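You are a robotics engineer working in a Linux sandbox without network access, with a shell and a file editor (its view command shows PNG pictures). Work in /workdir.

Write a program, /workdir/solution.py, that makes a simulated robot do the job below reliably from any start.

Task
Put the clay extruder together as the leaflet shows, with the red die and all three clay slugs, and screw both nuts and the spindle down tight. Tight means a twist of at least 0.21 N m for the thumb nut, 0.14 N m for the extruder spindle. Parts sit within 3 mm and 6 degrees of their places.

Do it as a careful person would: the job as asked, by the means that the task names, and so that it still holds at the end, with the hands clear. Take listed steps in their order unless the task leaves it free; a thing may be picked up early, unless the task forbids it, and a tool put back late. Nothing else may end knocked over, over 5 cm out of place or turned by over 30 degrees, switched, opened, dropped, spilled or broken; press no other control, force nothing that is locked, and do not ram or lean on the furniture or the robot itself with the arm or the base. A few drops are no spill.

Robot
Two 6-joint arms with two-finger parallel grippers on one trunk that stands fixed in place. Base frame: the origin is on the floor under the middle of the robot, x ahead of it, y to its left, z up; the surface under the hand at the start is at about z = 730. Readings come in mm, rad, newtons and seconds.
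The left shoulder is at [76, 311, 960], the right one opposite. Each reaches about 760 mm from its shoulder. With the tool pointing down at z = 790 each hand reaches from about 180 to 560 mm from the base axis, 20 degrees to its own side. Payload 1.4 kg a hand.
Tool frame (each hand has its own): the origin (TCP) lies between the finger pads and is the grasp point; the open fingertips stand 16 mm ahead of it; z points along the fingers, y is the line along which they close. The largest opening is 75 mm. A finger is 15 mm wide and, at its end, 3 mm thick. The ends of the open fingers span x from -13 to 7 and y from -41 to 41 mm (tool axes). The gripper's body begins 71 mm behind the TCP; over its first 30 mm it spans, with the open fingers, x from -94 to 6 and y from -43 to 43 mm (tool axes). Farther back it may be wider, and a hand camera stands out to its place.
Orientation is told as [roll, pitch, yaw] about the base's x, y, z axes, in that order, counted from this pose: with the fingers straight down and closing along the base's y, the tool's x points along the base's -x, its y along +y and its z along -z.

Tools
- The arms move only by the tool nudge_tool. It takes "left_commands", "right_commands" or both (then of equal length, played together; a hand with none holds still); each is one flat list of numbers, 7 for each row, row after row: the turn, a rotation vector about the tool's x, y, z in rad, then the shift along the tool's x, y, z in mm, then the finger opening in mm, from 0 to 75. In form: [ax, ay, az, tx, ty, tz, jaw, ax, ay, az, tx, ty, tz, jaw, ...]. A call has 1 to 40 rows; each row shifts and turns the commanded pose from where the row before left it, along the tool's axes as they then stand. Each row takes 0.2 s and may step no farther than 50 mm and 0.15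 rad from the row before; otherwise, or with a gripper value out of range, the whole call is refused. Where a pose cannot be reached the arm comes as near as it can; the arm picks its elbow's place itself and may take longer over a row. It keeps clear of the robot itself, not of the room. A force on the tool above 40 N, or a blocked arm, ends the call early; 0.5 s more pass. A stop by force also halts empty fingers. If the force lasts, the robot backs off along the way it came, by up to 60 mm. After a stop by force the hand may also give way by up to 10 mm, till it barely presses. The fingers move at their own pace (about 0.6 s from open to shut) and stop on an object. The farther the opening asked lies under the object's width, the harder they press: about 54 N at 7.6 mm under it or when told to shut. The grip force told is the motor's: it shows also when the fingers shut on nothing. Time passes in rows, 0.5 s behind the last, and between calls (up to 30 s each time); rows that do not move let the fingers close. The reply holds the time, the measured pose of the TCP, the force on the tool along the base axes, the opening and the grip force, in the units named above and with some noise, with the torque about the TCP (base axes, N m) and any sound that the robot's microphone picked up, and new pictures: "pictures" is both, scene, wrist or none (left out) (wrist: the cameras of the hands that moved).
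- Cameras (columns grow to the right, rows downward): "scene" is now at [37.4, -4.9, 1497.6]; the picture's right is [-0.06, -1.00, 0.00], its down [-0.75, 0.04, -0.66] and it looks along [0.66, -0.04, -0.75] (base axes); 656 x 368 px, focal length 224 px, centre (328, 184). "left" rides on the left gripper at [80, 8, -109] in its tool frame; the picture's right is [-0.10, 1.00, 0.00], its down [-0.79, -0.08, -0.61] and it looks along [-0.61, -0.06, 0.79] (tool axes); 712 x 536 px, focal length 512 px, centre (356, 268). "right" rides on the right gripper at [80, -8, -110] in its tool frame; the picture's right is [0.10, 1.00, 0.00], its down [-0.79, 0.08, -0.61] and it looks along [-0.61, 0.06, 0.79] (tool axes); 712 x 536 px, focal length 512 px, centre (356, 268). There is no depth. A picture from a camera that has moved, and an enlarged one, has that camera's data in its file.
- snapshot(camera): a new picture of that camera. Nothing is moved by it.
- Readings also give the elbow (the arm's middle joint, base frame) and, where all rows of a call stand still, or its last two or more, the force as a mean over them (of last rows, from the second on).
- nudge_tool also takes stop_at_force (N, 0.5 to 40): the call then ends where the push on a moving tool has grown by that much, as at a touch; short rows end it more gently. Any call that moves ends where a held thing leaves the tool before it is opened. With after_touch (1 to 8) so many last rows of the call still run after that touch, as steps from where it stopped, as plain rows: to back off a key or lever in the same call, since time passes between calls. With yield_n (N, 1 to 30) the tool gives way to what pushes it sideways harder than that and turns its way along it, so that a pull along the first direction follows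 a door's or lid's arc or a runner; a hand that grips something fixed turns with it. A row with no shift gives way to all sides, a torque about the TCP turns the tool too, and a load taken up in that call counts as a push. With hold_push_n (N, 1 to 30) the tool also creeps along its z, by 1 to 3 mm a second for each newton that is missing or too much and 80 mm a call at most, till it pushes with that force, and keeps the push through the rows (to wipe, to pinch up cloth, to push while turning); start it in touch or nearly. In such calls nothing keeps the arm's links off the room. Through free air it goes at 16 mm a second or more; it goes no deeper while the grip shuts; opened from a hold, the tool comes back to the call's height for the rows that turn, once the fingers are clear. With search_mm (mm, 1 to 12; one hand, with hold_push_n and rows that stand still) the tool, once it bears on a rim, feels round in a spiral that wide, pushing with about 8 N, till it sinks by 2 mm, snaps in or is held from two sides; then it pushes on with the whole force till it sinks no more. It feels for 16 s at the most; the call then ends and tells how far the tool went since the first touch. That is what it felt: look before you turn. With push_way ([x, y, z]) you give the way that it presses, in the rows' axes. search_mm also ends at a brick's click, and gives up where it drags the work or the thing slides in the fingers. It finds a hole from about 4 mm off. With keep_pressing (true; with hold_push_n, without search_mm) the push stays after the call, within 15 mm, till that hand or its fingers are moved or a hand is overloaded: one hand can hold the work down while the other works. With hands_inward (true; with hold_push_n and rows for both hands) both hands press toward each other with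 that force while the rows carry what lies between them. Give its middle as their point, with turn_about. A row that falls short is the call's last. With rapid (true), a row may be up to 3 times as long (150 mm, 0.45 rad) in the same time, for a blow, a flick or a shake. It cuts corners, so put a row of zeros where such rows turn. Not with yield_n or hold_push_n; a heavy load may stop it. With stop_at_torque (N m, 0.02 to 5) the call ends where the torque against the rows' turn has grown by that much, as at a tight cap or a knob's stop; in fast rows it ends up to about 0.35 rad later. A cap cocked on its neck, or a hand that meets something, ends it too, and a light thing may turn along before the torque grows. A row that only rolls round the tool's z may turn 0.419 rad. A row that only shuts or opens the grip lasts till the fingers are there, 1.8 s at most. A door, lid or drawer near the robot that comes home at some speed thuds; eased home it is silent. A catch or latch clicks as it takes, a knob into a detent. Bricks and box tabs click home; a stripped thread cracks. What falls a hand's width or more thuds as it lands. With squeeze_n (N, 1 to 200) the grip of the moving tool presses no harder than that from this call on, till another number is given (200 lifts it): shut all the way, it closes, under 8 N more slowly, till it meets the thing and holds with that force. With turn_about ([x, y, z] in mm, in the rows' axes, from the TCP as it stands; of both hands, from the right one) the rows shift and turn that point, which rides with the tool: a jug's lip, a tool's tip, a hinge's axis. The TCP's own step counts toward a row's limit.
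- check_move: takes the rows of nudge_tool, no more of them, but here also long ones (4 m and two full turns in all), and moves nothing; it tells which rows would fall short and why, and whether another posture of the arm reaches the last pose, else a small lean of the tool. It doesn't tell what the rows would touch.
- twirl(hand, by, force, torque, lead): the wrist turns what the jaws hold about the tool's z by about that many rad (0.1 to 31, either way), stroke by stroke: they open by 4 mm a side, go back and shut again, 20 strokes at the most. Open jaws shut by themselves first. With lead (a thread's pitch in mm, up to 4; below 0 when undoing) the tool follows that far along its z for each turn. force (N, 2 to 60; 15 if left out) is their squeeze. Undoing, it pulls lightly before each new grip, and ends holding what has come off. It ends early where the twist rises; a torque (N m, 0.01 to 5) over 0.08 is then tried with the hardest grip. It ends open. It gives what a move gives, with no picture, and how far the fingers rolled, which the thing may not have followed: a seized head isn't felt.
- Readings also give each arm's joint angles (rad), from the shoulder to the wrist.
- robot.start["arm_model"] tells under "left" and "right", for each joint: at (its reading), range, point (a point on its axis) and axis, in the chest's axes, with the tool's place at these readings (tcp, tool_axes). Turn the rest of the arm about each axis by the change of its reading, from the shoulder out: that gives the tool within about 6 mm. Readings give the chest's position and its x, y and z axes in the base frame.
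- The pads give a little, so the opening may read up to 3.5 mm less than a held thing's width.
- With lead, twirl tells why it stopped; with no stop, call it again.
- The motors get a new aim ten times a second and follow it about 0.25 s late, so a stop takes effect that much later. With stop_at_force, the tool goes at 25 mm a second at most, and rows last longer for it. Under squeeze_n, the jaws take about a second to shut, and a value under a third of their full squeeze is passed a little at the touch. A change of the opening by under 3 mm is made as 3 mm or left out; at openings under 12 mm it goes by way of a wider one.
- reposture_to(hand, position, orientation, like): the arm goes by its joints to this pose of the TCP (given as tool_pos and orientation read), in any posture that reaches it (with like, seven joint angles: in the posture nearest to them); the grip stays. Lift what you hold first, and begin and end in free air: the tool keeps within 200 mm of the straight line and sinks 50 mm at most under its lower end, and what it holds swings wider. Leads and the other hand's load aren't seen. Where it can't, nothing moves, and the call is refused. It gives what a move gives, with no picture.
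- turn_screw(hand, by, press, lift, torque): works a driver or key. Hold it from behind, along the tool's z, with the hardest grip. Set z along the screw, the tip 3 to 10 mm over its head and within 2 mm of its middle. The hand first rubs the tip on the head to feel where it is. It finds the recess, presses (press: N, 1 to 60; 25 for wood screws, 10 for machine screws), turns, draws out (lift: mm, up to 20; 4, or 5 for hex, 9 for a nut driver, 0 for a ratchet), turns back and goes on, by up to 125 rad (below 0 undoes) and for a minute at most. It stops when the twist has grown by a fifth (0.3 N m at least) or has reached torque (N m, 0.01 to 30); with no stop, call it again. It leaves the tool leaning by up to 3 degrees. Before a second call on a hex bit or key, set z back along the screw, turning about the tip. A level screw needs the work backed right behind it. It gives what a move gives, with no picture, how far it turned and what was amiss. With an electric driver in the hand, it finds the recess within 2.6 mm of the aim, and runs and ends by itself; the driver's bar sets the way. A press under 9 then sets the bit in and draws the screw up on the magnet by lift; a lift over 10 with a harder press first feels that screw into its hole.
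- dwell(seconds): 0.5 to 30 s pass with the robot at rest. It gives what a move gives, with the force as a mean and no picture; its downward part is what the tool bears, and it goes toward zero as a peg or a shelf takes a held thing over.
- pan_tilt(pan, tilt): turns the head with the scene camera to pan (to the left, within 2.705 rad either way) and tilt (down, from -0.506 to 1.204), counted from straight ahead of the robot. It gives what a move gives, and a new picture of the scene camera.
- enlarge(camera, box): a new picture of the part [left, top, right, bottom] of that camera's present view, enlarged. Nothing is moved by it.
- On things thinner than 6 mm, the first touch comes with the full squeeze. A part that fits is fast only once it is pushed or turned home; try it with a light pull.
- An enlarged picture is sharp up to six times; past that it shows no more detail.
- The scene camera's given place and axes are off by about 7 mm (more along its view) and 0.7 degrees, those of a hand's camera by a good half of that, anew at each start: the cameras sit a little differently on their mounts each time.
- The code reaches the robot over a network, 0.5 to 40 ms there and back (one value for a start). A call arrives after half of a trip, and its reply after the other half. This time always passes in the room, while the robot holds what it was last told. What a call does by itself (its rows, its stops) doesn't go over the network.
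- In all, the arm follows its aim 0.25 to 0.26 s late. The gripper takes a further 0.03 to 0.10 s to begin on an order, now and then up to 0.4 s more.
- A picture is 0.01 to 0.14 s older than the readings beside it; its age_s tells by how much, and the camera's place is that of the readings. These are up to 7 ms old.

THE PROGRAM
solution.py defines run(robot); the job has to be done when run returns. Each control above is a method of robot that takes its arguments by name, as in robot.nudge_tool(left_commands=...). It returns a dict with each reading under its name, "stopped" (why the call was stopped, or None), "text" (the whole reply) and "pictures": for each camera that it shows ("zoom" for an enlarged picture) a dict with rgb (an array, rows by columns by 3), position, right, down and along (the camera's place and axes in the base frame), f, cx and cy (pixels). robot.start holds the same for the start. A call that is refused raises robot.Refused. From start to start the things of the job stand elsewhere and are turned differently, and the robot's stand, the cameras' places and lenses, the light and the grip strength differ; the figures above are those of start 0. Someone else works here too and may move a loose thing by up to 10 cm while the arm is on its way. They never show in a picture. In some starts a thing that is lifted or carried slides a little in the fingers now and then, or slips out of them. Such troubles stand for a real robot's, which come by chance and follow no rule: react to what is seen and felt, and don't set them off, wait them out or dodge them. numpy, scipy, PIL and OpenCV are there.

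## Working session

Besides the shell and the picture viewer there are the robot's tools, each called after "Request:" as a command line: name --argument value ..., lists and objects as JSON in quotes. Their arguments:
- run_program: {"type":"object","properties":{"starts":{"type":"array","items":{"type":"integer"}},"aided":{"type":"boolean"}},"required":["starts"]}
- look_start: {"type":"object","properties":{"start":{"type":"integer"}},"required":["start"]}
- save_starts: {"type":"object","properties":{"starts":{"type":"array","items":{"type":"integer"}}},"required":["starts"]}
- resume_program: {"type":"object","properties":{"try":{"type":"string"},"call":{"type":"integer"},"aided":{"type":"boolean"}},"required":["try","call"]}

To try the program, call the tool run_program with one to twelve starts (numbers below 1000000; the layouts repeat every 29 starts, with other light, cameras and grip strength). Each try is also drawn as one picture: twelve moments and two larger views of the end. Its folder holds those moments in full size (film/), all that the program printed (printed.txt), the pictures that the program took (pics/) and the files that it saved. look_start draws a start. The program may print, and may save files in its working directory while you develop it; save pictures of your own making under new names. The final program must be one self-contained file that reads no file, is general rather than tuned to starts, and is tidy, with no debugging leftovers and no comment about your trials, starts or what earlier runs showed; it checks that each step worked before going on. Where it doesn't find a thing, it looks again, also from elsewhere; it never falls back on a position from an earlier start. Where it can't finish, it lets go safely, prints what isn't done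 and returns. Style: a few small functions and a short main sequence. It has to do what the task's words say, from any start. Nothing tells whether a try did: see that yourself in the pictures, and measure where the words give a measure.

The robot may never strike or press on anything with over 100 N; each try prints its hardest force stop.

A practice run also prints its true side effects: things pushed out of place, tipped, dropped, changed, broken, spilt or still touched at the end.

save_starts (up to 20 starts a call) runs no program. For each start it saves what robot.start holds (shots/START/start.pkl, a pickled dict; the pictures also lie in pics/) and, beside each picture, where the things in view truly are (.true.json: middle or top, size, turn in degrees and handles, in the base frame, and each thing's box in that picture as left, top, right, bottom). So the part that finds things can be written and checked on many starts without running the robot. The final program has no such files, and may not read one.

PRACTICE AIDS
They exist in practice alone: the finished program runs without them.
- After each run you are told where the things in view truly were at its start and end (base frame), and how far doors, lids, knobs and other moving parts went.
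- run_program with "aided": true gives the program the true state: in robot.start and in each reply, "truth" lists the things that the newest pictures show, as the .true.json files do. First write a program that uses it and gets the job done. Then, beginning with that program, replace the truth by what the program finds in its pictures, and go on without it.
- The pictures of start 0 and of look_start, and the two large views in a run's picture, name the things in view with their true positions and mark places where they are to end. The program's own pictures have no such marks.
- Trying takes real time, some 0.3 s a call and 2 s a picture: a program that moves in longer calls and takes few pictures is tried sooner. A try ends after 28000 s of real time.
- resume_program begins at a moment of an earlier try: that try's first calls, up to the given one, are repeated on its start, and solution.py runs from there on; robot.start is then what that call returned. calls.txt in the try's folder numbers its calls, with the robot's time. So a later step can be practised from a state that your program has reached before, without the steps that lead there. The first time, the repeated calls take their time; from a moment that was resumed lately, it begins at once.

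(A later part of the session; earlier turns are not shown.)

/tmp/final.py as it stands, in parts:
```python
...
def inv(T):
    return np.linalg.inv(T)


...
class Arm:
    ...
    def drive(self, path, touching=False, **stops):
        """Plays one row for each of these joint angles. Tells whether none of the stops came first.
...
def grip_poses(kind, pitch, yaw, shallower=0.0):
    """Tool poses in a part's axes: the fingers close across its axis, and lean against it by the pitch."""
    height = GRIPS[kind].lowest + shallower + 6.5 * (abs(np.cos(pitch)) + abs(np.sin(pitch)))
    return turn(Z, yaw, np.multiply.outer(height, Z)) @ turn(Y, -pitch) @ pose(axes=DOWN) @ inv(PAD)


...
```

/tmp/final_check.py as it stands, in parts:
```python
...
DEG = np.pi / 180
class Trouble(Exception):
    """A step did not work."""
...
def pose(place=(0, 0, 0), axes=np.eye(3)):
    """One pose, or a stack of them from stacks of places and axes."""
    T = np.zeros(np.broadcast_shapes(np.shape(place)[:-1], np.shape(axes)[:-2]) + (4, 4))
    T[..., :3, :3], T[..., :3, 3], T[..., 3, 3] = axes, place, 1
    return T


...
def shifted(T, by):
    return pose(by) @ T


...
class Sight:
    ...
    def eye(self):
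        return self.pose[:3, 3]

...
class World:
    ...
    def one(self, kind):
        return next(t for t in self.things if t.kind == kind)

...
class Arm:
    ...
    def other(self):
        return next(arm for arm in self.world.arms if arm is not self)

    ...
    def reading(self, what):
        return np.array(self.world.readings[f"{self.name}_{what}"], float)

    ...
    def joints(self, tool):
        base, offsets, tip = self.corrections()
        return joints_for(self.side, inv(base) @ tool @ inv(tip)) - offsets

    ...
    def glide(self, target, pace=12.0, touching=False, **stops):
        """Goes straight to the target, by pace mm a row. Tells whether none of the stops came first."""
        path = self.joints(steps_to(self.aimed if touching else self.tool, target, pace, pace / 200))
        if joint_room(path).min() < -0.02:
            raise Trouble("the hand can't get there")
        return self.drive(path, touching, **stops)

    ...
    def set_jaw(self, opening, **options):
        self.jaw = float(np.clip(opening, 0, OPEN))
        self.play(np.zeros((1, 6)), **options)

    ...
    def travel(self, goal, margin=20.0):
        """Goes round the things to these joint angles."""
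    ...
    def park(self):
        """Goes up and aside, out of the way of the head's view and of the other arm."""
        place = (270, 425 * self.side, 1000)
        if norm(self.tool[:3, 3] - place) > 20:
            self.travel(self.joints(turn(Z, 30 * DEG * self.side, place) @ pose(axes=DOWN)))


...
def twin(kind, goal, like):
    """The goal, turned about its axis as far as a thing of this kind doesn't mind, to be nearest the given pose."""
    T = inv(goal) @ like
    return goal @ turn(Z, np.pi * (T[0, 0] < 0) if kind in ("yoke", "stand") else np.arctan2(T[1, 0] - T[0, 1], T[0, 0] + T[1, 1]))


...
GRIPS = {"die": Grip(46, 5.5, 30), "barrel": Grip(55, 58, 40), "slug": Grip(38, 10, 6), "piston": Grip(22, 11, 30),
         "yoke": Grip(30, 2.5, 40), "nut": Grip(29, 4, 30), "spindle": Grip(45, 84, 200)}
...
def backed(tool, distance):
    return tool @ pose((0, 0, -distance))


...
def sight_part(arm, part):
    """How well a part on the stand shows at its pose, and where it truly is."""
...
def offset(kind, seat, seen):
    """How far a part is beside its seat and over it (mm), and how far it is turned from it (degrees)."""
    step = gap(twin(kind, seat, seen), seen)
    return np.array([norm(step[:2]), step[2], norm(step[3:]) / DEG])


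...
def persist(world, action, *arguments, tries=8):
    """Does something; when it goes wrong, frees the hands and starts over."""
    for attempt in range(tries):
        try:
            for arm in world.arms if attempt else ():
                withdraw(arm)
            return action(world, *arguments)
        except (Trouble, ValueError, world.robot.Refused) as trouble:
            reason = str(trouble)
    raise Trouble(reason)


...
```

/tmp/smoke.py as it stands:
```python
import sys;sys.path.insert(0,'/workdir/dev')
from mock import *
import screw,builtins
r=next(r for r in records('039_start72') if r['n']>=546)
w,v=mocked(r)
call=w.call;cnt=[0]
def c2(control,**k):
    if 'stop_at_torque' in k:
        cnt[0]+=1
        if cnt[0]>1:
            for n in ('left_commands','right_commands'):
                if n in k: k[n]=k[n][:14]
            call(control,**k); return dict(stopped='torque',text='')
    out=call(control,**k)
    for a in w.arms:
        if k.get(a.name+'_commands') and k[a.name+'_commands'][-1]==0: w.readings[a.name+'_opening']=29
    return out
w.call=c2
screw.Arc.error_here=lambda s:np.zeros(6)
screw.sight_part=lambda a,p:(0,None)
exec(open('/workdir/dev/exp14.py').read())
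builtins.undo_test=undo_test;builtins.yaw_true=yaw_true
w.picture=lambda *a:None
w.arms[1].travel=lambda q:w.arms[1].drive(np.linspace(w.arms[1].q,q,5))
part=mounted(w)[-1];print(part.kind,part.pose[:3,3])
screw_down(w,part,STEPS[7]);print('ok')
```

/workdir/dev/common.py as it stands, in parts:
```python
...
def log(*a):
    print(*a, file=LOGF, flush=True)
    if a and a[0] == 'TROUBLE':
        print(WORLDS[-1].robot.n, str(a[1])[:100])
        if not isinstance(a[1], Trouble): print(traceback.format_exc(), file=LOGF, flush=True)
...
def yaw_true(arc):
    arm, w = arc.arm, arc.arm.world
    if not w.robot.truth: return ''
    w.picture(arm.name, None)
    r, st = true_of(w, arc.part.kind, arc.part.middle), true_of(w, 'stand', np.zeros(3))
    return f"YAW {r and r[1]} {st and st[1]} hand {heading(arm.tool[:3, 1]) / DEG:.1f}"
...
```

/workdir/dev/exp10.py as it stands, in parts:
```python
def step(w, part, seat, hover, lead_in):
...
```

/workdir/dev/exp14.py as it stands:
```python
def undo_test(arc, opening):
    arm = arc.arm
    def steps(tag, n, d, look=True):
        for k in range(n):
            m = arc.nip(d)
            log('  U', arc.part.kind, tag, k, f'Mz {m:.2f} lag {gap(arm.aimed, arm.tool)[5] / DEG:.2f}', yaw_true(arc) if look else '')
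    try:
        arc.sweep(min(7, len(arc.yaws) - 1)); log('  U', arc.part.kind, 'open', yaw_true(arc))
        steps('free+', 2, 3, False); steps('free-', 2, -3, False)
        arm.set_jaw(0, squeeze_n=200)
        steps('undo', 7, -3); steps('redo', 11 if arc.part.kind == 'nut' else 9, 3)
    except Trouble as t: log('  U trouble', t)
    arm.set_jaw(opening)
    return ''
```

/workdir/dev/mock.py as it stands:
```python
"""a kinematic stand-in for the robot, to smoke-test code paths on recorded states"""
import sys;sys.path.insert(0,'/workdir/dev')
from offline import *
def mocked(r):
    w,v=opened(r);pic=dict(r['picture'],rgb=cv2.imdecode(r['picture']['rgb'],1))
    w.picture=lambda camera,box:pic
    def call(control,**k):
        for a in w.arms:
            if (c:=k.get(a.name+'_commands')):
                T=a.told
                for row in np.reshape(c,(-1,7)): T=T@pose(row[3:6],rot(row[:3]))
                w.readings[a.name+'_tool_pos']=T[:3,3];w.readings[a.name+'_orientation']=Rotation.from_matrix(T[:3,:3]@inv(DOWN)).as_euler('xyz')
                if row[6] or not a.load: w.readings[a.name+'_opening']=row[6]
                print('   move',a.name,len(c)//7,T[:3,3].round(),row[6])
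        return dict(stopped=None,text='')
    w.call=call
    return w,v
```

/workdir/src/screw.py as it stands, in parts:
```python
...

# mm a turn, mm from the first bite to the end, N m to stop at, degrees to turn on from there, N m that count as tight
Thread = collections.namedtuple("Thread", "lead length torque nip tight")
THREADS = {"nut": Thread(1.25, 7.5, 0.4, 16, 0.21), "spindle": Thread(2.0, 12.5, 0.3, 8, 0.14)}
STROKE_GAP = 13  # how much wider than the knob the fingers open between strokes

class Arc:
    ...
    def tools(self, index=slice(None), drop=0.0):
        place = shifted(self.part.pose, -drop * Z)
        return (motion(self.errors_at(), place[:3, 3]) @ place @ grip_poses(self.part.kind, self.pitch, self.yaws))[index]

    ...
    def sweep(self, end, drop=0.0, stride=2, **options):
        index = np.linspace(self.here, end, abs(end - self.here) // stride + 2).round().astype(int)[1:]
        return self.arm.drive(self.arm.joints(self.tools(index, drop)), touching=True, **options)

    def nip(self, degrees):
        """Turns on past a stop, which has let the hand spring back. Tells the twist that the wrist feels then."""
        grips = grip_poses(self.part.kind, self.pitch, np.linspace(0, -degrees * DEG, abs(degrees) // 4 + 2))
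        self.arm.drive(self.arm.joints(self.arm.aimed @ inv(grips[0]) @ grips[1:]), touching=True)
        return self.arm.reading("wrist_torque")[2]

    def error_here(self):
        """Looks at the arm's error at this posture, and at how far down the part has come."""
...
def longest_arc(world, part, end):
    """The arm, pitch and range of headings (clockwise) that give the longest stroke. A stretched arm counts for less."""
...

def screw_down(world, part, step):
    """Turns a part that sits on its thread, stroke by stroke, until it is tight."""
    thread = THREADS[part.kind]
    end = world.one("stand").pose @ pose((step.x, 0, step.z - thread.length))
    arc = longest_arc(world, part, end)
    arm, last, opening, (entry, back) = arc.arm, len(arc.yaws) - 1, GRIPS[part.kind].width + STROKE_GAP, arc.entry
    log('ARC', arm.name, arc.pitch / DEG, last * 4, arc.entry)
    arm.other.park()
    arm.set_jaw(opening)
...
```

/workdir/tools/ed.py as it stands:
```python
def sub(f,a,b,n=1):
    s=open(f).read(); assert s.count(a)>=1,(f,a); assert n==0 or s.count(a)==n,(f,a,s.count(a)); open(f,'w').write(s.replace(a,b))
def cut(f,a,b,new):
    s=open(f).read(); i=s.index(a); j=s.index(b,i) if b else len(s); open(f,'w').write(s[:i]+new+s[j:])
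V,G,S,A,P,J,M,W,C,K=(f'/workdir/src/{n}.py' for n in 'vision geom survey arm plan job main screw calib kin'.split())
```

```bash
cd /workdir; cat src/job.py
```

```text
from plan import *


# ---------------------------------------------------------------- taking, carrying and putting down

def apart(A, B):
    """How far two poses are apart, in mm and in degrees."""
    step = gap(A, B)
    return np.array([norm(step[:3]), norm(step[3:]) / DEG])


def fit_load(views, held, tool, others):
    """How well the pictures show a load, and where. It may have slid or swivelled between the pads."""
    pad, axes, found = (tool @ PAD)[:3, 3], tool[:3, :3] @ rot(-34 * DEG * Y), []  # z: the hand camera's line of sight
    contacts = pad + np.outer([-1, 1], axes[:, 1]) * (GRIPS[held.kind].width / 2 - 2)
    for slide, swivel, roll in (2, 0, 0.7), (6, 0, 0.7), (4, 0, 7), (6, -20, 0.7), (6, 20, 0.7), (6, -45, 0.7), (6, 45, 0.7):
        start = held.at(motion(np.r_[0, 0, 0, swivel * DEG * axes[:, 1]], pad) @ held.pose)
        spread = spread_of([slide, 2, slide] if len(views) > 1 else [slide, 0.8, 2], [roll, 1.4 * slide, roll], axes)
        if held.kind == "spindle":
            spread = joined(spread, spread_of(0, [0, 0, 15], start.pose[:3, :3]))
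        result = fit(views, [start], spread, others, pivot=pad, edges_of=bevelled_edges)
        seen = start.at(result.move @ start.pose)
        doubt = 0.08 * (slide > 2) + 0.03 * max(seen.distance(contacts).max(), 0)
        found.append(((result.score - 0.3 - doubt) * result.length ** 0.5, result.score, seen.pose))
        if found[0][1] > 0.8:
            break
    return max(found, key=lambda f: f[0])[1:]


def see_load(arm, view):
    """Corrects where the load sits in the fingers. Tells whether it shows there."""
    score, seen = fit_load([view], arm.held, arm.tool, arm.world.things)
    log('  load', round(score, 2), gap(arm.load.pose, inv(arm.tool) @ seen) / [1, 1, 1, DEG, DEG, DEG])
    if score > 0.35:
        arm.load.pose = inv(arm.tool) @ seen
    return score > 0.35


def look_at(arm, part):
    """Corrects a loose part's pose by a close picture. One that the head keeps finding at a place needs less proof."""
    world = arm.world
    score, seen = close_fit(world, arm.view(part.points, 25), part)
    doubted = sum(t.kind == part.kind and norm(t.middle - part.middle) < 6 for t in world.mirages)
    if score < max(0.65 - 0.15 * (doubted + (part.kind in ("nut", "spindle"))), 0.4):  # grooves blur an outline
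        world.things.remove(part)
        world.mirages.append(part)
        raise Trouble(f"the {part.kind} isn't where it was")
    part.pose = twin(part.kind, seen, part.pose)


def inspect(world, part):
    """Sends a hand to where its camera has a good view of a loose part."""
    choices = [(arm, q) for arm in world.arms for q in viewpoints(arm, part.middle, 170, 280, 30, 500, steepest=-0.6)[:20]]
    if choices:
        arm, q = max(choices, key=lambda c: visible_edges(c[0].sight(c[1]), [part], world.all_but(part))[2].sum())
        arm.other.park()
        arm.set_jaw(OPEN)
        arm.travel(q, margin=30)
        look_at(arm, part)
        log('  inspected', versus(world, part))


def approach(arm, part, way):
    """Brings the open hand before a part and looks again. Tells whether all is as planned."""
    world, planned, opening = arm.world, part.at(part.pose), GRIPS[part.kind].width + 14
    arm.other.park()
    arm.set_jaw(opening)
    arm.travel(arm.joints(backed(part.pose @ way.grip, way.back)))
    if way.back > LOOK_FROM:
        arm.glide(backed(part.pose @ way.grip, LOOK_FROM), 10)
    look_at(arm, part)
    before = world.things
    update(world, known=[part])
    moved = set(world.things) - set(before)
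    log('  seen', versus(world, part), 'shift', part.middle - planned.middle, apart(part.pose, planned.pose), 'moved', [t.kind for t in moved])
    if moved and not ways_out(arm, (planned.pose @ way.grip)[None], opening, LOOK_FROM, [part])[0][0]:
        return False
    return norm(part.middle - planned.middle) < 10 and apart(part.pose, planned.pose)[1] < 8


def pinched(T):
    """A part's pose in the tool's axes, once the pads have squared and centred it."""
    T = motion(np.r_[0, 0, 0, rotvec(swing(T[:3, 2], T[:3, 2] * [1, 0, 1]))], PAD[:3, 3]) @ T
    return shifted(T, -T[1, 3] * Y)


def grasp(arm, part, way):
    """Shuts the fingers on a part that they stand before, and lifts it."""
    grip, tool = GRIPS[part.kind], part.pose @ way.grip
    arm.glide(backed(tool, 12))
    arm.glide(tool, 4)
    arm.settle(tool)
    log('  miss', gap(arm.tool, tool)[:3])
    arm.set_jaw(0, squeeze_n=grip.squeeze)
    if not -7 < arm.opening - grip.width < 3:
        raise Trouble(f"the fingers didn't close on the {part.kind}")
    arm.world.things.remove(part)
    arm.load = Thing(part.kind, pinched(inv(arm.tool) @ part.pose), resting=False)
    arm.glide(shifted(arm.tool, 30 * Z), 6)
    if not see_load(arm, arm.view(arm.held.points, 15)):
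        raise Trouble(f"the {part.kind} isn't in the fingers as it should be")
    log('  held', versus(arm.world, arm.held))


def tool_for(arm, place, like):
    """The tool pose near the given one that holds the load at a place."""
    return twin(arm.load.kind, place, like @ arm.load.pose) @ inv(arm.load.pose)


def way_to(arm, place, hover):
    """The best way to put the load at a place, as it sits in the fingers now."""
    grips = turn(Z, spins(arm.load.kind)) @ inv(arm.load.pose)
    return best_ways(arm, arm.load.kind, shifted(place, 2 * Z), grips[None], arm.opening + 5, 30, [arm.other], hover - 2)[0]


def carry(arm, place, hover):
    """Carries the load to above a place, and watches for it sliding. Gives the way to put it there."""
    for _ in range(3):
        way, before = way_to(arm, place, hover), arm.load.pose
        if not way.merit:
            raise Trouble(f"the {arm.load.kind} can't be put there with this grip")
        arm.travel(arm.joints(shifted(place @ way.grip, (hover + way.rise) * Z)))
        see_load(arm, arm.view(arm.held.points, 15))
        if (apart(before, arm.load.pose) < [5, 4]).all():
            break
    return way._replace(grip=inv(place) @ tool_for(arm, place, place @ way.grip))


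def let_go(arm, back):
    """Opens the fingers and backs off. Gives the part that they held."""
    part, here = Thing(arm.load.kind, arm.held.pose), arm.tool
    arm.load = None
    arm.world.things.append(part)
    arm.set_jaw(arm.opening + 6)
    arm.glide(backed(here, back), 6)
    return part


def put_down(arm, rest):
    """Lays the load on the board."""
    way = carry(arm, rest, 15)
    arm.glide(shifted(rest @ way.grip, 15 * Z), 8)
    arm.glide(shifted(rest @ way.grip, -Z), 3)
    let_go(arm, way.back)


def fetch(world, kind, goal, hover):
    """Takes a part with a grip that lets it be put at the goal, if need be by way of another place. Gives the arm."""
    inspected = []
    for _ in range(8):
        parts = [t for t in world.things if t.kind == kind and t.resting]
        parts = list(filter(perched, parts)) or parts
        if not parts:
            raise Trouble(f"the {kind} isn't to be found")
        choice, rest = choose([take for part in parts for take in takes(world, part)], goal, hover), None
        if choice.merit < 0.45 and (unsure := [part for part in parts if part not in inspected]):
            inspect(world, unsure[0])
            inspected.append(unsure[0])
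            continue
        if choice.merit < 0.45:
            merit, *relay = max((choose_relay(world, part, goal, hover) for part in parts), key=lambda f: f[0])
            log('  relay', choice.merit, merit)
            choice, rest = relay if merit > choice.merit + 0.15 else (choice, None)
        if not choice.arm:
            raise Trouble(f"no hand can take the {kind}")
        log('FETCH', versus(world, choice.part), choice.arm.name, round(choice.merit, 2), choice.way.back, 'pitch', round(np.arctan2(-choice.way.grip[2, 0], -choice.way.grip[2, 2]) / DEG), 'roll', round(choice.way.grip[2, 1] / DEG), rest is not None and rest[:3, 3])
        inspected.append(choice.part)
        if approach(choice.arm, choice.part, choice.way):
            grasp(choice.arm, choice.part, choice.way)
            if rest is None:
                return choice.arm
            put_down(choice.arm, rest)
            survey(world, [kind], looks=3)
    raise Trouble(f"the {kind} can't be got hold of")


def lay_down(arm):
    """Puts the load on the board; upright, unless it sits too badly in the fingers."""
    arm.other.park()
    for lean, height in itertools.product((0, 25, 90), (0, 8)):
        rests = shifted(free_rests(arm.world, arm.load.kind, lean=lean)[:25], height * Z)
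        merits = [min(way_to(arm, rest, 15).merit, 1) for rest in rests]
        if any(merits):
            return put_down(arm, rests[np.argmax(merits)])
    raise Trouble(f"the {arm.load.kind} can't be laid down")


def withdraw(arm):
    """Gets a hand out from among the things, and its load onto the board."""
    def merit(path):
        gaps = arm.clearance(path, load=arm.load, enough=20)
        return gaps.min() + 0.3 * gaps[-1] + 100 * min(joint_room(path).min(), 0)

    if not arm.load and not arm.jaw:
        arm.set_jaw(arm.opening + 8)
    if arm.clearance(arm.q[None], load=arm.load, enough=20)[0] < 15:
        ways = [Z, -arm.tool[:3, 2], *(way for way in unit(arm.world.rng.normal(size=(80, 3))) if way[2] > 0)]
        paths = [arm.joints(shifted(arm.tool, np.outer(range(4, 41, 4), way))) for way in ways]
        arm.drive(paths[np.argmax([merit(path) + 3 * way[2] for path, way in zip(paths, ways)])], stop_at_force=30)
    if arm.load:
        lay_down(arm)


# ---------------------------------------------------------------- mounting a part on the stand

JOINT_PLAY = np.array([0.3, 0.3, 0.4, 1.3, 1.1, 1.1]) * DEG  # how far the joints may stand from their corrected readings
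PUSH = 9.0  # N at which a part counts as caught


def near_points(things, place, radius):
    points = np.concatenate([t.points for t in things])
    return points[norm(points - place) < radius]


def telling(sight, things, others, direction, place, radius):
    """How well the edges that a camera sees near a place show a shift in this direction."""
    points, tangents, weights = visible_edges(sight, things, others)
    across = unit(np.cross(tangents, points - sight.eye)) @ direction
    return (weights * across ** 2 * (norm(points - place) < radius)).sum()


def watch(arm, part, seat, depth):
    """Sends a free hand to where its camera best sees a part shift against its seat in the direction depth."""
    world, foot = arm.world, part.pose[:3, 3]
    group = [t for t in mounted(world) if t is not part]
    loose = standing(world.all_but(part, *group))
    if arm.jaw < OPEN:
        arm.park()
        arm.set_jaw(OPEN)
    choices = np.r_[[arm.q], viewpoints(arm, (foot + seat) / 2, 200, 380, 35)]
    lines = arm.camera_at(choices)[:, :3, 3] - foot
    promise = 2 * norm(np.cross(unit(lines), depth)) - norm(lines) / 1000 - norm((choices - arm.q) * TRAVEL) / 3000

    def worth(i):
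        sight = arm.sight(choices[i])
        seen = min(telling(sight, [part], group + loose, depth, foot, 60), telling(sight, group, loose + [part], depth, seat, 70))
        return promise[i] + np.log(min(seen, 60) + 0.1) + 0.3 * (i == 0)

    chosen = max([0, *np.argsort(-promise)[:120:3]], key=worth)
    log('  watch', len(choices), chosen, round(promise[chosen], 2), round(np.exp(worth(chosen) - promise[chosen])), lines[chosen])
    if chosen:
        arm.travel(choices[chosen], margin=30)


def anchor(world, view, part, place):
    """Corrects a hand camera's pose by the stand, leaving a part aside. Tells whether enough of the stand shows."""
    group = [t for t in mounted(world) if t is not part]
    sways = gap(pose(place), view.pose @ inv(view.owner.camera_at(view.stance + np.diag(JOINT_PLAY))) @ pose(place))
    spread = joined(sways.T, spread_of(1.5, 0.3))
    found = fit([view], group, spread, [part, *world.all_but(part, *group)], pivot=place)
    doubt = np.linalg.eigvalsh(inv(found.firmness + inv(spread @ spread.T))[:3, :3]) ** 0.5
    log('  anchor', view.owner.name, round(found.score, 2), gap(pose(place), found.move @ pose(place)) / [1, 1, 1, DEG, DEG, DEG], doubt)
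    if found.score < 0.45 or doubt[1] > 0.5:
        return False
    view.move(inv(found.move))
    return True


def match_depth(views, part, others):
    """Moves the first camera along its line of sight, till it sees the part where the second one does."""
    ray = unit(part.middle - views[0].eye)
    fits = [fit([view], [part], spread_of([0.7, 0.7, depth], 1, swing(Z, ray)), others) for view, depth in zip(views, (2, 5))]
    if min(found.score for found in fits) > 0.55:
        first, second = (apply(found.move, part.middle) @ ray for found in fits)
        views[0].move(pose(ray * (second - first)))


def second_view(arm, first, part, seat):
    """Two pictures of a part at its seat from different sides, both tied to the stand; the first one is on offer."""
    world = arm.world
    views = [first] if anchor(world, first, part, seat) else []
    for _ in range(4):
        watch(arm.other, part, seat, unit(seat - (views or [first])[-1].eye))
        view = arm.other.view(np.r_[part.points, near_points(mounted(world), seat, 70)])
        if anchor(world, view, part, seat):
            views.append(view)
        if len(views) == 2:
            return views
    raise Trouble("the stand isn't where it was")


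def sight_load(arm, seat):
    """Where the load truly is against the stand."""
    world = arm.world
    view = arm.view(np.r_[arm.held.points, near_points(mounted(world), seat[:3, 3], 70)])
    see_load(arm, view)
    views = second_view(arm, view, arm.held, seat[:3, 3])
    match_depth(views, arm.load.at(view.pose @ inv(arm.mount) @ arm.load.pose), world.things)
    tool = view.pose @ inv(arm.mount)
    score, seen = fit_load(views, arm.load.at(tool @ arm.load.pose), tool, world.things)
    log('  load2', round(score, 2), gap(arm.load.pose, inv(tool) @ seen) / [1, 1, 1, DEG, DEG, DEG], 'OFF', offset(arm.load.kind, seat, seen), true_off(world, arm.load.kind, seat))
    if score < 0.4:
        raise Trouble(f"the {arm.load.kind} isn't in the fingers as it should be")
    if (apart(arm.load.pose, inv(tool) @ seen) > ([3, 4] if view in views else [12, 8])).any():
        arm.load.pose = inv(tool) @ seen
    return seen


def sight_part(arm, part):
    """How well a part on the stand shows at its pose, and where it truly is."""
    world, seat = arm.world, part.pose[:3, 3]
    views = second_view(arm, arm.view(np.r_[part.points, near_points(mounted(world), seat, 70)]), part, seat)
    match_depth(views, part, world.all_but(part))
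    found = fit(views, [part], spread_of(1.5, [2, 2, 20 if part.kind == "spindle" else 1]), world.all_but(part))
    log('  part', round(found.score, 2), 'OFF', offset(part.kind, part.pose, found.move @ part.pose), true_off(world, part.kind, part.pose))
    return found.score, found.move @ part.pose


def offset(kind, seat, seen):
    """How far a part is beside its seat and over it (mm), and how far it is turned from it (degrees)."""
    step = gap(twin(kind, seat, seen), seen)
    return np.array([norm(step[:2]), step[2], norm(step[3:]) / DEG])


def line_up(arm, seat, hover):
    """Gets the load right over its seat. Gives the tool pose at which it will sit there."""
    for _ in range(3):
        seen = sight_load(arm, seat)
        tool = twin(arm.load.kind, seat, seen) @ inv(seen) @ arm.tool
        if (offset(arm.load.kind, seat, seen)[::2] < [3, 2]).all():
            break
        if not ways_out(arm, shifted(tool, 2 * Z)[None], arm.opening + 5, 30, [arm.other])[0][0]:
            raise Trouble(f"the {arm.load.kind} has slid too far in the fingers")
        arm.glide(shifted(tool, hover * Z), 4)
    return tool


def aim_at(arm, tool, height, pace, **stops):
    """Aims the hand at a height over the tool pose, and leaves it free to follow the seat's walls."""
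    arm.glide(shifted(arm.aimed, (height - gap(tool, arm.aimed)[2]) * Z), pace, touching=True, **stops)


def lower(arm, tool, step, feeling):
    """Lowers the load into its seat. Where it is caught on the rim, it stops, or feels round for the way in."""
    def height():
        log('  lower', gap(tool, arm.tool) / [1, 1, 1, DEG, DEG, DEG], arm.reading("wrist_force"))
        return gap(tool, arm.tool)[2]

    for _ in range(4):
        if not arm.glide(shifted(tool, (step.depth + 2) * Z), 2, stop_at_force=PUSH):
            return
        log('  lower', gap(tool, arm.tool) / [1, 1, 1, DEG, DEG, DEG], arm.reading("wrist_force"))
        if norm(gap(tool, arm.tool)[:2]) < 0.7:
            break
    arm.glide(shifted(tool, (step.depth - 6) * Z), 1.5, stop_at_force=PUSH)
    if height() > step.depth - 1.5 and feeling:
        arm.play(np.zeros((2, 6)), hold_push_n=5, search_mm=3, push_way=(-arm.told[2, :3]).tolist())
        arm.aim = arm.told
    if height() < step.depth - 1.5 and step.depth > 6:
        aim_at(arm, tool, 0 if step.fall else -3, 2, stop_at_force=PUSH)
    aim_at(arm, tool, max(height() - 1.5, gap(tool, arm.aimed)[2]), 12)


def insert(arm, seat, step):
    """Puts the hovering load into its seat."""
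    for attempt in range(5):
        tool = line_up(arm, seat, step.hover)
        lower(arm, tool, step, feeling=attempt > 0 and not step.fall)
        if (offset(step.kind, seat, sight_load(arm, seat)) < [3, min(step.depth - 1.2, 3), 3.5]).all():
            return
        aim_at(arm, tool, step.hover, 3)
    raise Trouble(f"the {step.kind} doesn't go into its place")


def mount(world, step):
    """Takes a part and puts it in its place on the stand."""
    def seat():
        return world.one("stand").pose @ pose((step.x, 0, step.z))

    survey(world, [step.kind], looks=0 if any(t.kind == step.kind and t.resting for t in world.things) else 8)
    arm = fetch(world, step.kind, seat(), step.hover)
    checkpoint(world, 'taken')
    planned = seat()
    way = carry(arm, planned, step.hover)
    update(world)
    if (apart(planned, seat()) > [4, 3]).any():
        raise Trouble("the stand has been moved")
    arm.glide(shifted(seat() @ way.grip, step.hover * Z), 8)
    insert(arm, seat(), step)
    part = let_go(arm, way.back)
    part.pose, part.resting = twin(step.kind, seat(), part.pose), False
    score, seen = sight_part(arm, part)
    off = offset(step.kind, seat(), seen)
    if step.fall and (score < 0.65 or off[1] < -4):
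        part.pose = shifted(part.pose, -step.fall * Z)
    elif step.fall or score < 0.4 or (off > [3, 1.8, 4]).any():
        part.resting = True
        part.pose = close_fit(world, arm.view(part.points, 25), part)[1]
        raise Trouble(f"the {step.kind} doesn't sit in its place")
```

```bash
cd /workdir; PYTHONPATH=tools python - <<'E'
from ed import *
cut(W,'# mm a turn, mm from','STROKE_GAP =','''class Thread(collections.namedtuple("Thread", "lead length torque nip nips tight")):
    """A thread goes down by lead mm a turn, length mm in all. The run down stops at torque; then it is nipped up,
    nips times by nip degrees, to a twist of at least tight (N m)."""


THREADS = {"nut": Thread(1.25, 7.5, 0.4, 20, 2, 0.21), "spindle": Thread(2.0, 12.5, 0.3, 4, 1, 0.14)}
''')
sub(W,'abs(degrees) // 4 + 2','degrees // 4 + 2')
cut(W,'def screw_down(world, part, step):',None,'''def stroke(arc, hard):
    """Grips the knob at the start of the arc and turns it, lightly or hard. Tells how far, and whether the twist stopped it."""
    arm, part, thread = arc.arm, arc.part, THREADS[arc.part.kind]
    arm.glide(arc.tools(0))
    arm.set_jaw(0, squeeze_n=200 if hard else 22)
    if arm.opening < GRIPS[part.kind].width - 10:
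        arm.world.things.remove(part)
        raise Trouble(f"the {part.kind} isn't on its thread")
    whole = arc.sweep(len(arc.yaws) - 1, drop=1.5, stride=1 if hard else 2, stop_at_torque=thread.torque if hard else 0.2)
    turned = arc.yaws[0] - arc.yaws[arc.here]
    part.pose = shifted(part.pose, -thread.lead * turned / (2 * np.pi) * Z)
    log('  STROKE', hard, whole, turned / DEG)
    return turned, not whole


def turn_home(arc, opening):
    """Runs the knob down stroke by stroke and nips it up; once more if the wrist feels too little. Tells whether it is tight."""
    thread, hard, nips = THREADS[arc.part.kind], False, 0
    for count in range(int(1.5 * thread.length / thread.lead * 2 * np.pi / np.ptp(arc.yaws)) + 7):
        arc.sweep(0)
        arc.errors += (arc.error_here() - arc.errors[0]) * (0.5 if count else np.eye(3, 1))
        turned, stopped = stroke(arc, hard)
        tight = False
        if hard and stopped and turned < 15 * DEG:
            nips += 1
            tight = nips >= thread.nips + (arc.nip(thread.nip) < thread.tight)
            log('  NIP', arc.arm.reading("wrist_torque"), yaw_true(arc))
        arc.arm.set_jaw(opening)
        if tight:
            return True
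        hard = stopped
    return False


def screw_down(world, part, step):
    """Turns a part that sits on its thread until it is tight, and looks whether it has come all the way down."""
    end = world.one("stand").pose @ pose((step.x, 0, step.z - THREADS[part.kind].length))
    arc = longest_arc(world, part, end)
    arm, opening, (entry, back) = arc.arm, GRIPS[part.kind].width + STROKE_GAP, arc.entry
    log('ARC', arm.name, arc.pitch / DEG, len(arc.yaws) * 4, arc.entry)
    arm.other.park()
    arm.set_jaw(opening)
    arm.travel(arm.joints(backed(arc.tools(entry), back)))
    arc.errors[:] = arc.error_here()
    arm.glide(arc.tools(entry), 6)
    for station in (2, 1):
        arc.sweep(station * (len(arc.yaws) - 1) // 2)
        arc.errors[station] = arc.error_here()
    tight = turn_home(arc, opening)
    arc.sweep(entry)
    arm.glide(backed(arm.tool, back), 6)
    score, seen = sight_part(arm, part)
    if score > 0.4:
        part.pose = shifted(part.pose, (seen - part.pose)[2, 3] * Z)
    if not tight or offset(part.kind, end, part.pose)[1] > 2.4:
        raise Trouble(f"the {part.kind} doesn't come tight")
    part.pose = twin(part.kind, end, part.pose)
''')
sub(M,'''            reason = str(trouble)
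''','''            reason = str(trouble)
            print(f"Starting the step over: {reason}.")
''')
E
sed -n 1,50p src/screw.py; python tools/final.py /tmp/final_check.py
sed -i "s/^exec(open.*$//; s/builtins.undo_test=undo_test;//" /tmp/smoke.py; OMP_NUM_THREADS=1 python /tmp/smoke.py 2>&1 | tail -45 | cut -c1-150
```

```text
from job import *


# ---------------------------------------------------------------- screwing a part down

class Thread(collections.namedtuple("Thread", "lead length torque nip nips tight")):
    """A thread goes down by lead mm a turn, length mm in all. The run down stops at torque; then it is nipped up,
    nips times by nip degrees, to a twist of at least tight (N m)."""


THREADS = {"nut": Thread(1.25, 7.5, 0.4, 20, 2, 0.21), "spindle": Thread(2.0, 12.5, 0.3, 4, 1, 0.14)}
STROKE_GAP = 13  # how much wider than the knob the fingers open between strokes


class Arc:
    """The hand's way round a knob, with the arm's errors along it."""

    def __init__(self, arm, part, pitch, yaws, entry):
        self.arm, self.part, self.pitch, self.yaws, self.entry = arm, part, pitch, yaws, entry
        self.errors = np.zeros((3, 6))

    def errors_at(self):
        """The error at each heading, from those at the two ends and the middle."""
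        return np.column_stack([np.interp(np.linspace(0, 2, len(self.yaws)), range(3), column) for column in self.errors.T])

    def tools(self, index=slice(None), drop=0.0):
        place = shifted(self.part.pose, -drop * Z)
        return (motion(self.errors_at(), place[:3, 3]) @ place @ grip_poses(self.part.kind, self.pitch, self.yaws))[index]

    @property
    def here(self):
        return np.argmin(norm(gap(self.tools(), self.arm.tool)[:, 3:]))

    def sweep(self, end, drop=0.0, stride=2, **options):
        index = np.linspace(self.here, end, abs(end - self.here) // stride + 2).round().astype(int)[1:]
        return self.arm.drive(self.arm.joints(self.tools(index, drop)), touching=True, **options)

    def nip(self, degrees):
        """Turns on past a stop, which has let the hand spring back. Tells the twist that the wrist feels then."""
        grips = grip_poses(self.part.kind, self.pitch, np.linspace(0, -degrees * DEG, degrees // 4 + 2))
        self.arm.drive(self.arm.joints(self.arm.aimed @ inv(grips[0]) @ grips[1:]), touching=True)
        return self.arm.reading("wrist_torque")[2]

    def error_here(self):
        """Looks at the arm's error at this posture, and at how far down the part has come."""
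        world, part = self.arm.world, self.part
        view = self.arm.view(np.r_[part.points, near_points(mounted(world), part.pose[:3, 3], 90)])
        if not anchor(world, view, part, part.middle):
            view.move(inv(motion(self.errors_at()[self.here], part.pose[:3, 3])))
        found = fit([view], [part], spread_of([0.7, 0.7, 1.5], [1, 1, 20 * (part.kind == "spindle")]), world.all_but(part))
unused ['_']
undefined set()
1997 lines; over 140: 0 over 130: 5 over 120: 59
ARC right 29.999999999999996 156 (np.int64(23), np.float64(30.0))
   move right 1 [418. -38. 940.] 42.0
   move right 13 [400. -33. 965.] 42.0
   move right 6 [414. -28. 939.] 42.0
   move right 8 [419. -25. 938.] 42.0
   move right 10 [413. -29. 940.] 42.0
   move right 10 [416. -36. 939.] 42.0
   move right 1 [416. -36. 939.] 42.0
   move right 1 [416. -36. 939.] 0.0
   move right 20 [419. -25. 936.] 0.0
  STROKE False True 152.0
   move right 1 [419. -25. 936.] 42.0
   move right 20 [416. -36. 939.] 42.0
   move right 1 [416. -36. 939.] 42.0
   move right 1 [416. -36. 939.] 0.0
   move right 2 [415. -35. 937.] 0.0
  STROKE False False 16.00000000000001
   move right 1 [415. -35. 937.] 42.0
   move right 3 [416. -36. 938.] 42.0
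   move right 1 [416. -36. 938.] 42.0
   move right 1 [416. -36. 938.] 0.0
   move right 2 [416. -36. 937.] 0.0
  STROKE True False 7.999999999999998
   move right 6 [414. -34. 937.] 0.0
  NIP [ 0.03  0.   -0.02] YAW 169.0 -90.0 hand 175.3
   move right 1 [414. -34. 937.] 42.0
   move right 4 [416. -36. 938.] 42.0
   move right 1 [416. -36. 938.] 42.0
   move right 1 [416. -36. 938.] 0.0
   move right 2 [416. -36. 937.] 0.0
  STROKE True False 7.999999999999998
   move right 6 [414. -34. 937.] 0.0
  NIP [ 0.03  0.   -0.02] YAW 169.0 -90.0 hand 175.3
   move right 1 [414. -34. 937.] 42.0
   move right 4 [416. -36. 938.] 42.0
   move right 1 [416. -36. 938.] 42.0
   move right 1 [416. -36. 938.] 0.0
   move right 2 [416. -36. 937.] 0.0
  STROKE True False 7.999999999999998
   move right 6 [414. -34. 937.] 0.0
  NIP [ 0.03  0.   -0.02] YAW 169.0 -90.0 hand 175.3
   move right 1 [414. -34. 937.] 42.0
   move right 9 [414. -28. 939.] 42.0
   move right 5 [400. -33. 965.] 42.0
ok
```

```bash
cd /workdir; PYTHONPATH=tools python - <<'E'
from ed import *
cut(W,'    def nip(self, degrees):','    def error_here(self):','')
sub(W,'''        self.errors = np.zeros((3, 6))
''','''        self.errors, self.opening = np.zeros((3, 6)), GRIPS[part.kind].width + STROKE_GAP
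''')
cut(W,'def stroke(arc, hard):',None,'''def shut_on(arc, squeeze):
    """Takes the open hand back to the start of the arc, looks once more, and shuts it on the knob."""
    arm, part = arc.arm, arc.part
    arc.sweep(0)
    arc.errors += 0.5 * (arc.error_here() - arc.errors[0])
    arm.glide(arc.tools(0))
    arm.set_jaw(0, squeeze_n=squeeze)
    if arm.opening < GRIPS[part.kind].width - 10:
        arm.world.things.remove(part)
        raise Trouble(f"the {part.kind} isn't on its thread")


def run_down(arc, thread):
    """Turns the knob stroke by stroke. Tells whether the twist came to stop a light grip, and then a hard one too."""
    hard, last = False, len(arc.yaws) - 1
    for _ in range(int(1.5 * thread.length / thread.lead * 2 * np.pi / np.ptp(arc.yaws)) + 6):
        shut_on(arc, 200 if hard else 22)
        whole = arc.sweep(last, drop=1.5, stride=1 if hard else 2, stop_at_torque=thread.torque if hard else 0.2)
        turned = arc.yaws[0] - arc.yaws[arc.here]
        arc.arm.set_jaw(arc.opening)
        arc.part.pose = shifted(arc.part.pose, -thread.lead * turned / (2 * np.pi) * Z)
        log('  STROKE', hard, whole, turned / DEG)
        if hard and not whole and turned < 15 * DEG:
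            return True
        hard = not whole
    return False


def nip_up(arc, thread):
    """Turns the knob on with the hardest grip, since a stop lets the hand spring back. Tells whether it felt tight."""
    arm, grips = arc.arm, grip_poses(arc.part.kind, arc.pitch, np.linspace(0, -thread.nip * DEG, thread.nip // 4 + 2))
    for count in range(1, thread.nips + 3):
        shut_on(arc, 200)
        arm.drive(arm.joints(arm.aimed @ inv(grips[0]) @ grips[1:]), touching=True)
        twist = arm.reading("wrist_torque")[2]
        log('  NIP', twist, yaw_true(arc))
        arm.set_jaw(arc.opening)
        if count >= thread.nips and twist > thread.tight:
            print(f"The {arc.part.kind} took a twist of {twist:.2f} N m.")
            return True
    return False


def screw_down(world, part, step):
    """Turns a part that sits on its thread until it is tight, and looks whether it has come all the way down."""
    thread = THREADS[part.kind]
    end = world.one("stand").pose @ pose((step.x, 0, step.z - thread.length))
    arc = longest_arc(world, part, end)
    arm, (entry, back) = arc.arm, arc.entry
    log('ARC', arm.name, arc.pitch / DEG, len(arc.yaws) * 4, arc.entry)
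    arm.other.park()
    arm.set_jaw(arc.opening)
    arm.travel(arm.joints(backed(arc.tools(entry), back)))
    arc.errors[:] = arc.error_here()
    arm.glide(arc.tools(entry), 6)
    for station in (2, 1, 0):
        arc.sweep(station * (len(arc.yaws) - 1) // 2)
        arc.errors[station] = arc.error_here()
    tight = run_down(arc, thread) and nip_up(arc, thread)
    arc.sweep(entry)
    arm.glide(backed(arm.tool, back), 6)
    score, seen = sight_part(arm, part)
    if score > 0.4:
        part.pose = shifted(part.pose, (seen - part.pose)[2, 3] * Z)
    if not tight or offset(part.kind, end, part.pose)[1] > 2.4:
        raise Trouble(f"the {part.kind} doesn't come tight")
    part.pose = twin(part.kind, end, part.pose)
''')
sub(W,'''    """A thread goes down by lead mm a turn, length mm in all. The run down stops at torque; then it is nipped up,
    nips times by nip degrees, to a twist of at least tight (N m)."""''','''    """A part goes down its thread by lead mm a turn, length mm in all, till the twist reaches torque (N m).

    It is then nipped up, nips times by nip degrees, and has to take a twist of more than tight (N m)."""''')
E
python tools/final.py
sed -i "s/^w.call=c2/w.call=c2;w.readings['right_wrist_torque']=[0,0,0.3]/" /tmp/smoke.py; OMP_NUM_THREADS=1 python /tmp/smoke.py 2>&1 | tail -42 | cut -c1-150
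```

```text
unused ['_']
undefined set()
2002 lines; over 140: 0 over 130: 5 over 120: 56
nut [416.04 -28.88 916.31]
ARC right 29.999999999999996 156 (np.int64(23), np.float64(30.0))
   move right 1 [418. -38. 940.] 42.0
   move right 13 [400. -33. 965.] 42.0
   move right 6 [414. -28. 939.] 42.0
   move right 8 [419. -25. 938.] 42.0
   move right 10 [413. -29. 940.] 42.0
   move right 10 [416. -36. 939.] 42.0
   move right 1 [416. -36. 939.] 42.0
   move right 1 [416. -36. 939.] 42.0
   move right 1 [416. -36. 939.] 0.0
   move right 20 [419. -25. 936.] 0.0
   move right 1 [419. -25. 936.] 42.0
  STROKE False True 152.0
   move right 20 [416. -36. 939.] 42.0
   move right 1 [416. -36. 939.] 42.0
   move right 1 [416. -36. 939.] 0.0
   move right 2 [415. -35. 937.] 0.0
   move right 1 [415. -35. 937.] 42.0
  STROKE False False 16.00000000000001
   move right 3 [416. -36. 938.] 42.0
   move right 1 [416. -36. 938.] 42.0
   move right 1 [416. -36. 938.] 0.0
   move right 2 [416. -36. 937.] 0.0
   move right 1 [416. -36. 937.] 42.0
  STROKE True False 7.999999999999998
   move right 2 [416. -36. 938.] 42.0
   move right 1 [416. -36. 938.] 42.0
   move right 1 [416. -36. 938.] 0.0
   move right 6 [415. -35. 939.] 0.0
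  NIP 0.3 YAW 169.0 -90.0 hand -176.7
   move right 1 [415. -35. 939.] 42.0
   move right 3 [416. -36. 938.] 42.0
   move right 1 [416. -36. 938.] 42.0
   move right 1 [416. -36. 938.] 0.0
   move right 6 [415. -35. 939.] 0.0
  NIP 0.3 YAW 169.0 -90.0 hand -176.7
   move right 1 [415. -35. 939.] 42.0
The nut took a twist of 0.30 N m.
   move right 10 [414. -28. 939.] 42.0
   move right 5 [400. -33. 965.] 42.0
ok
```

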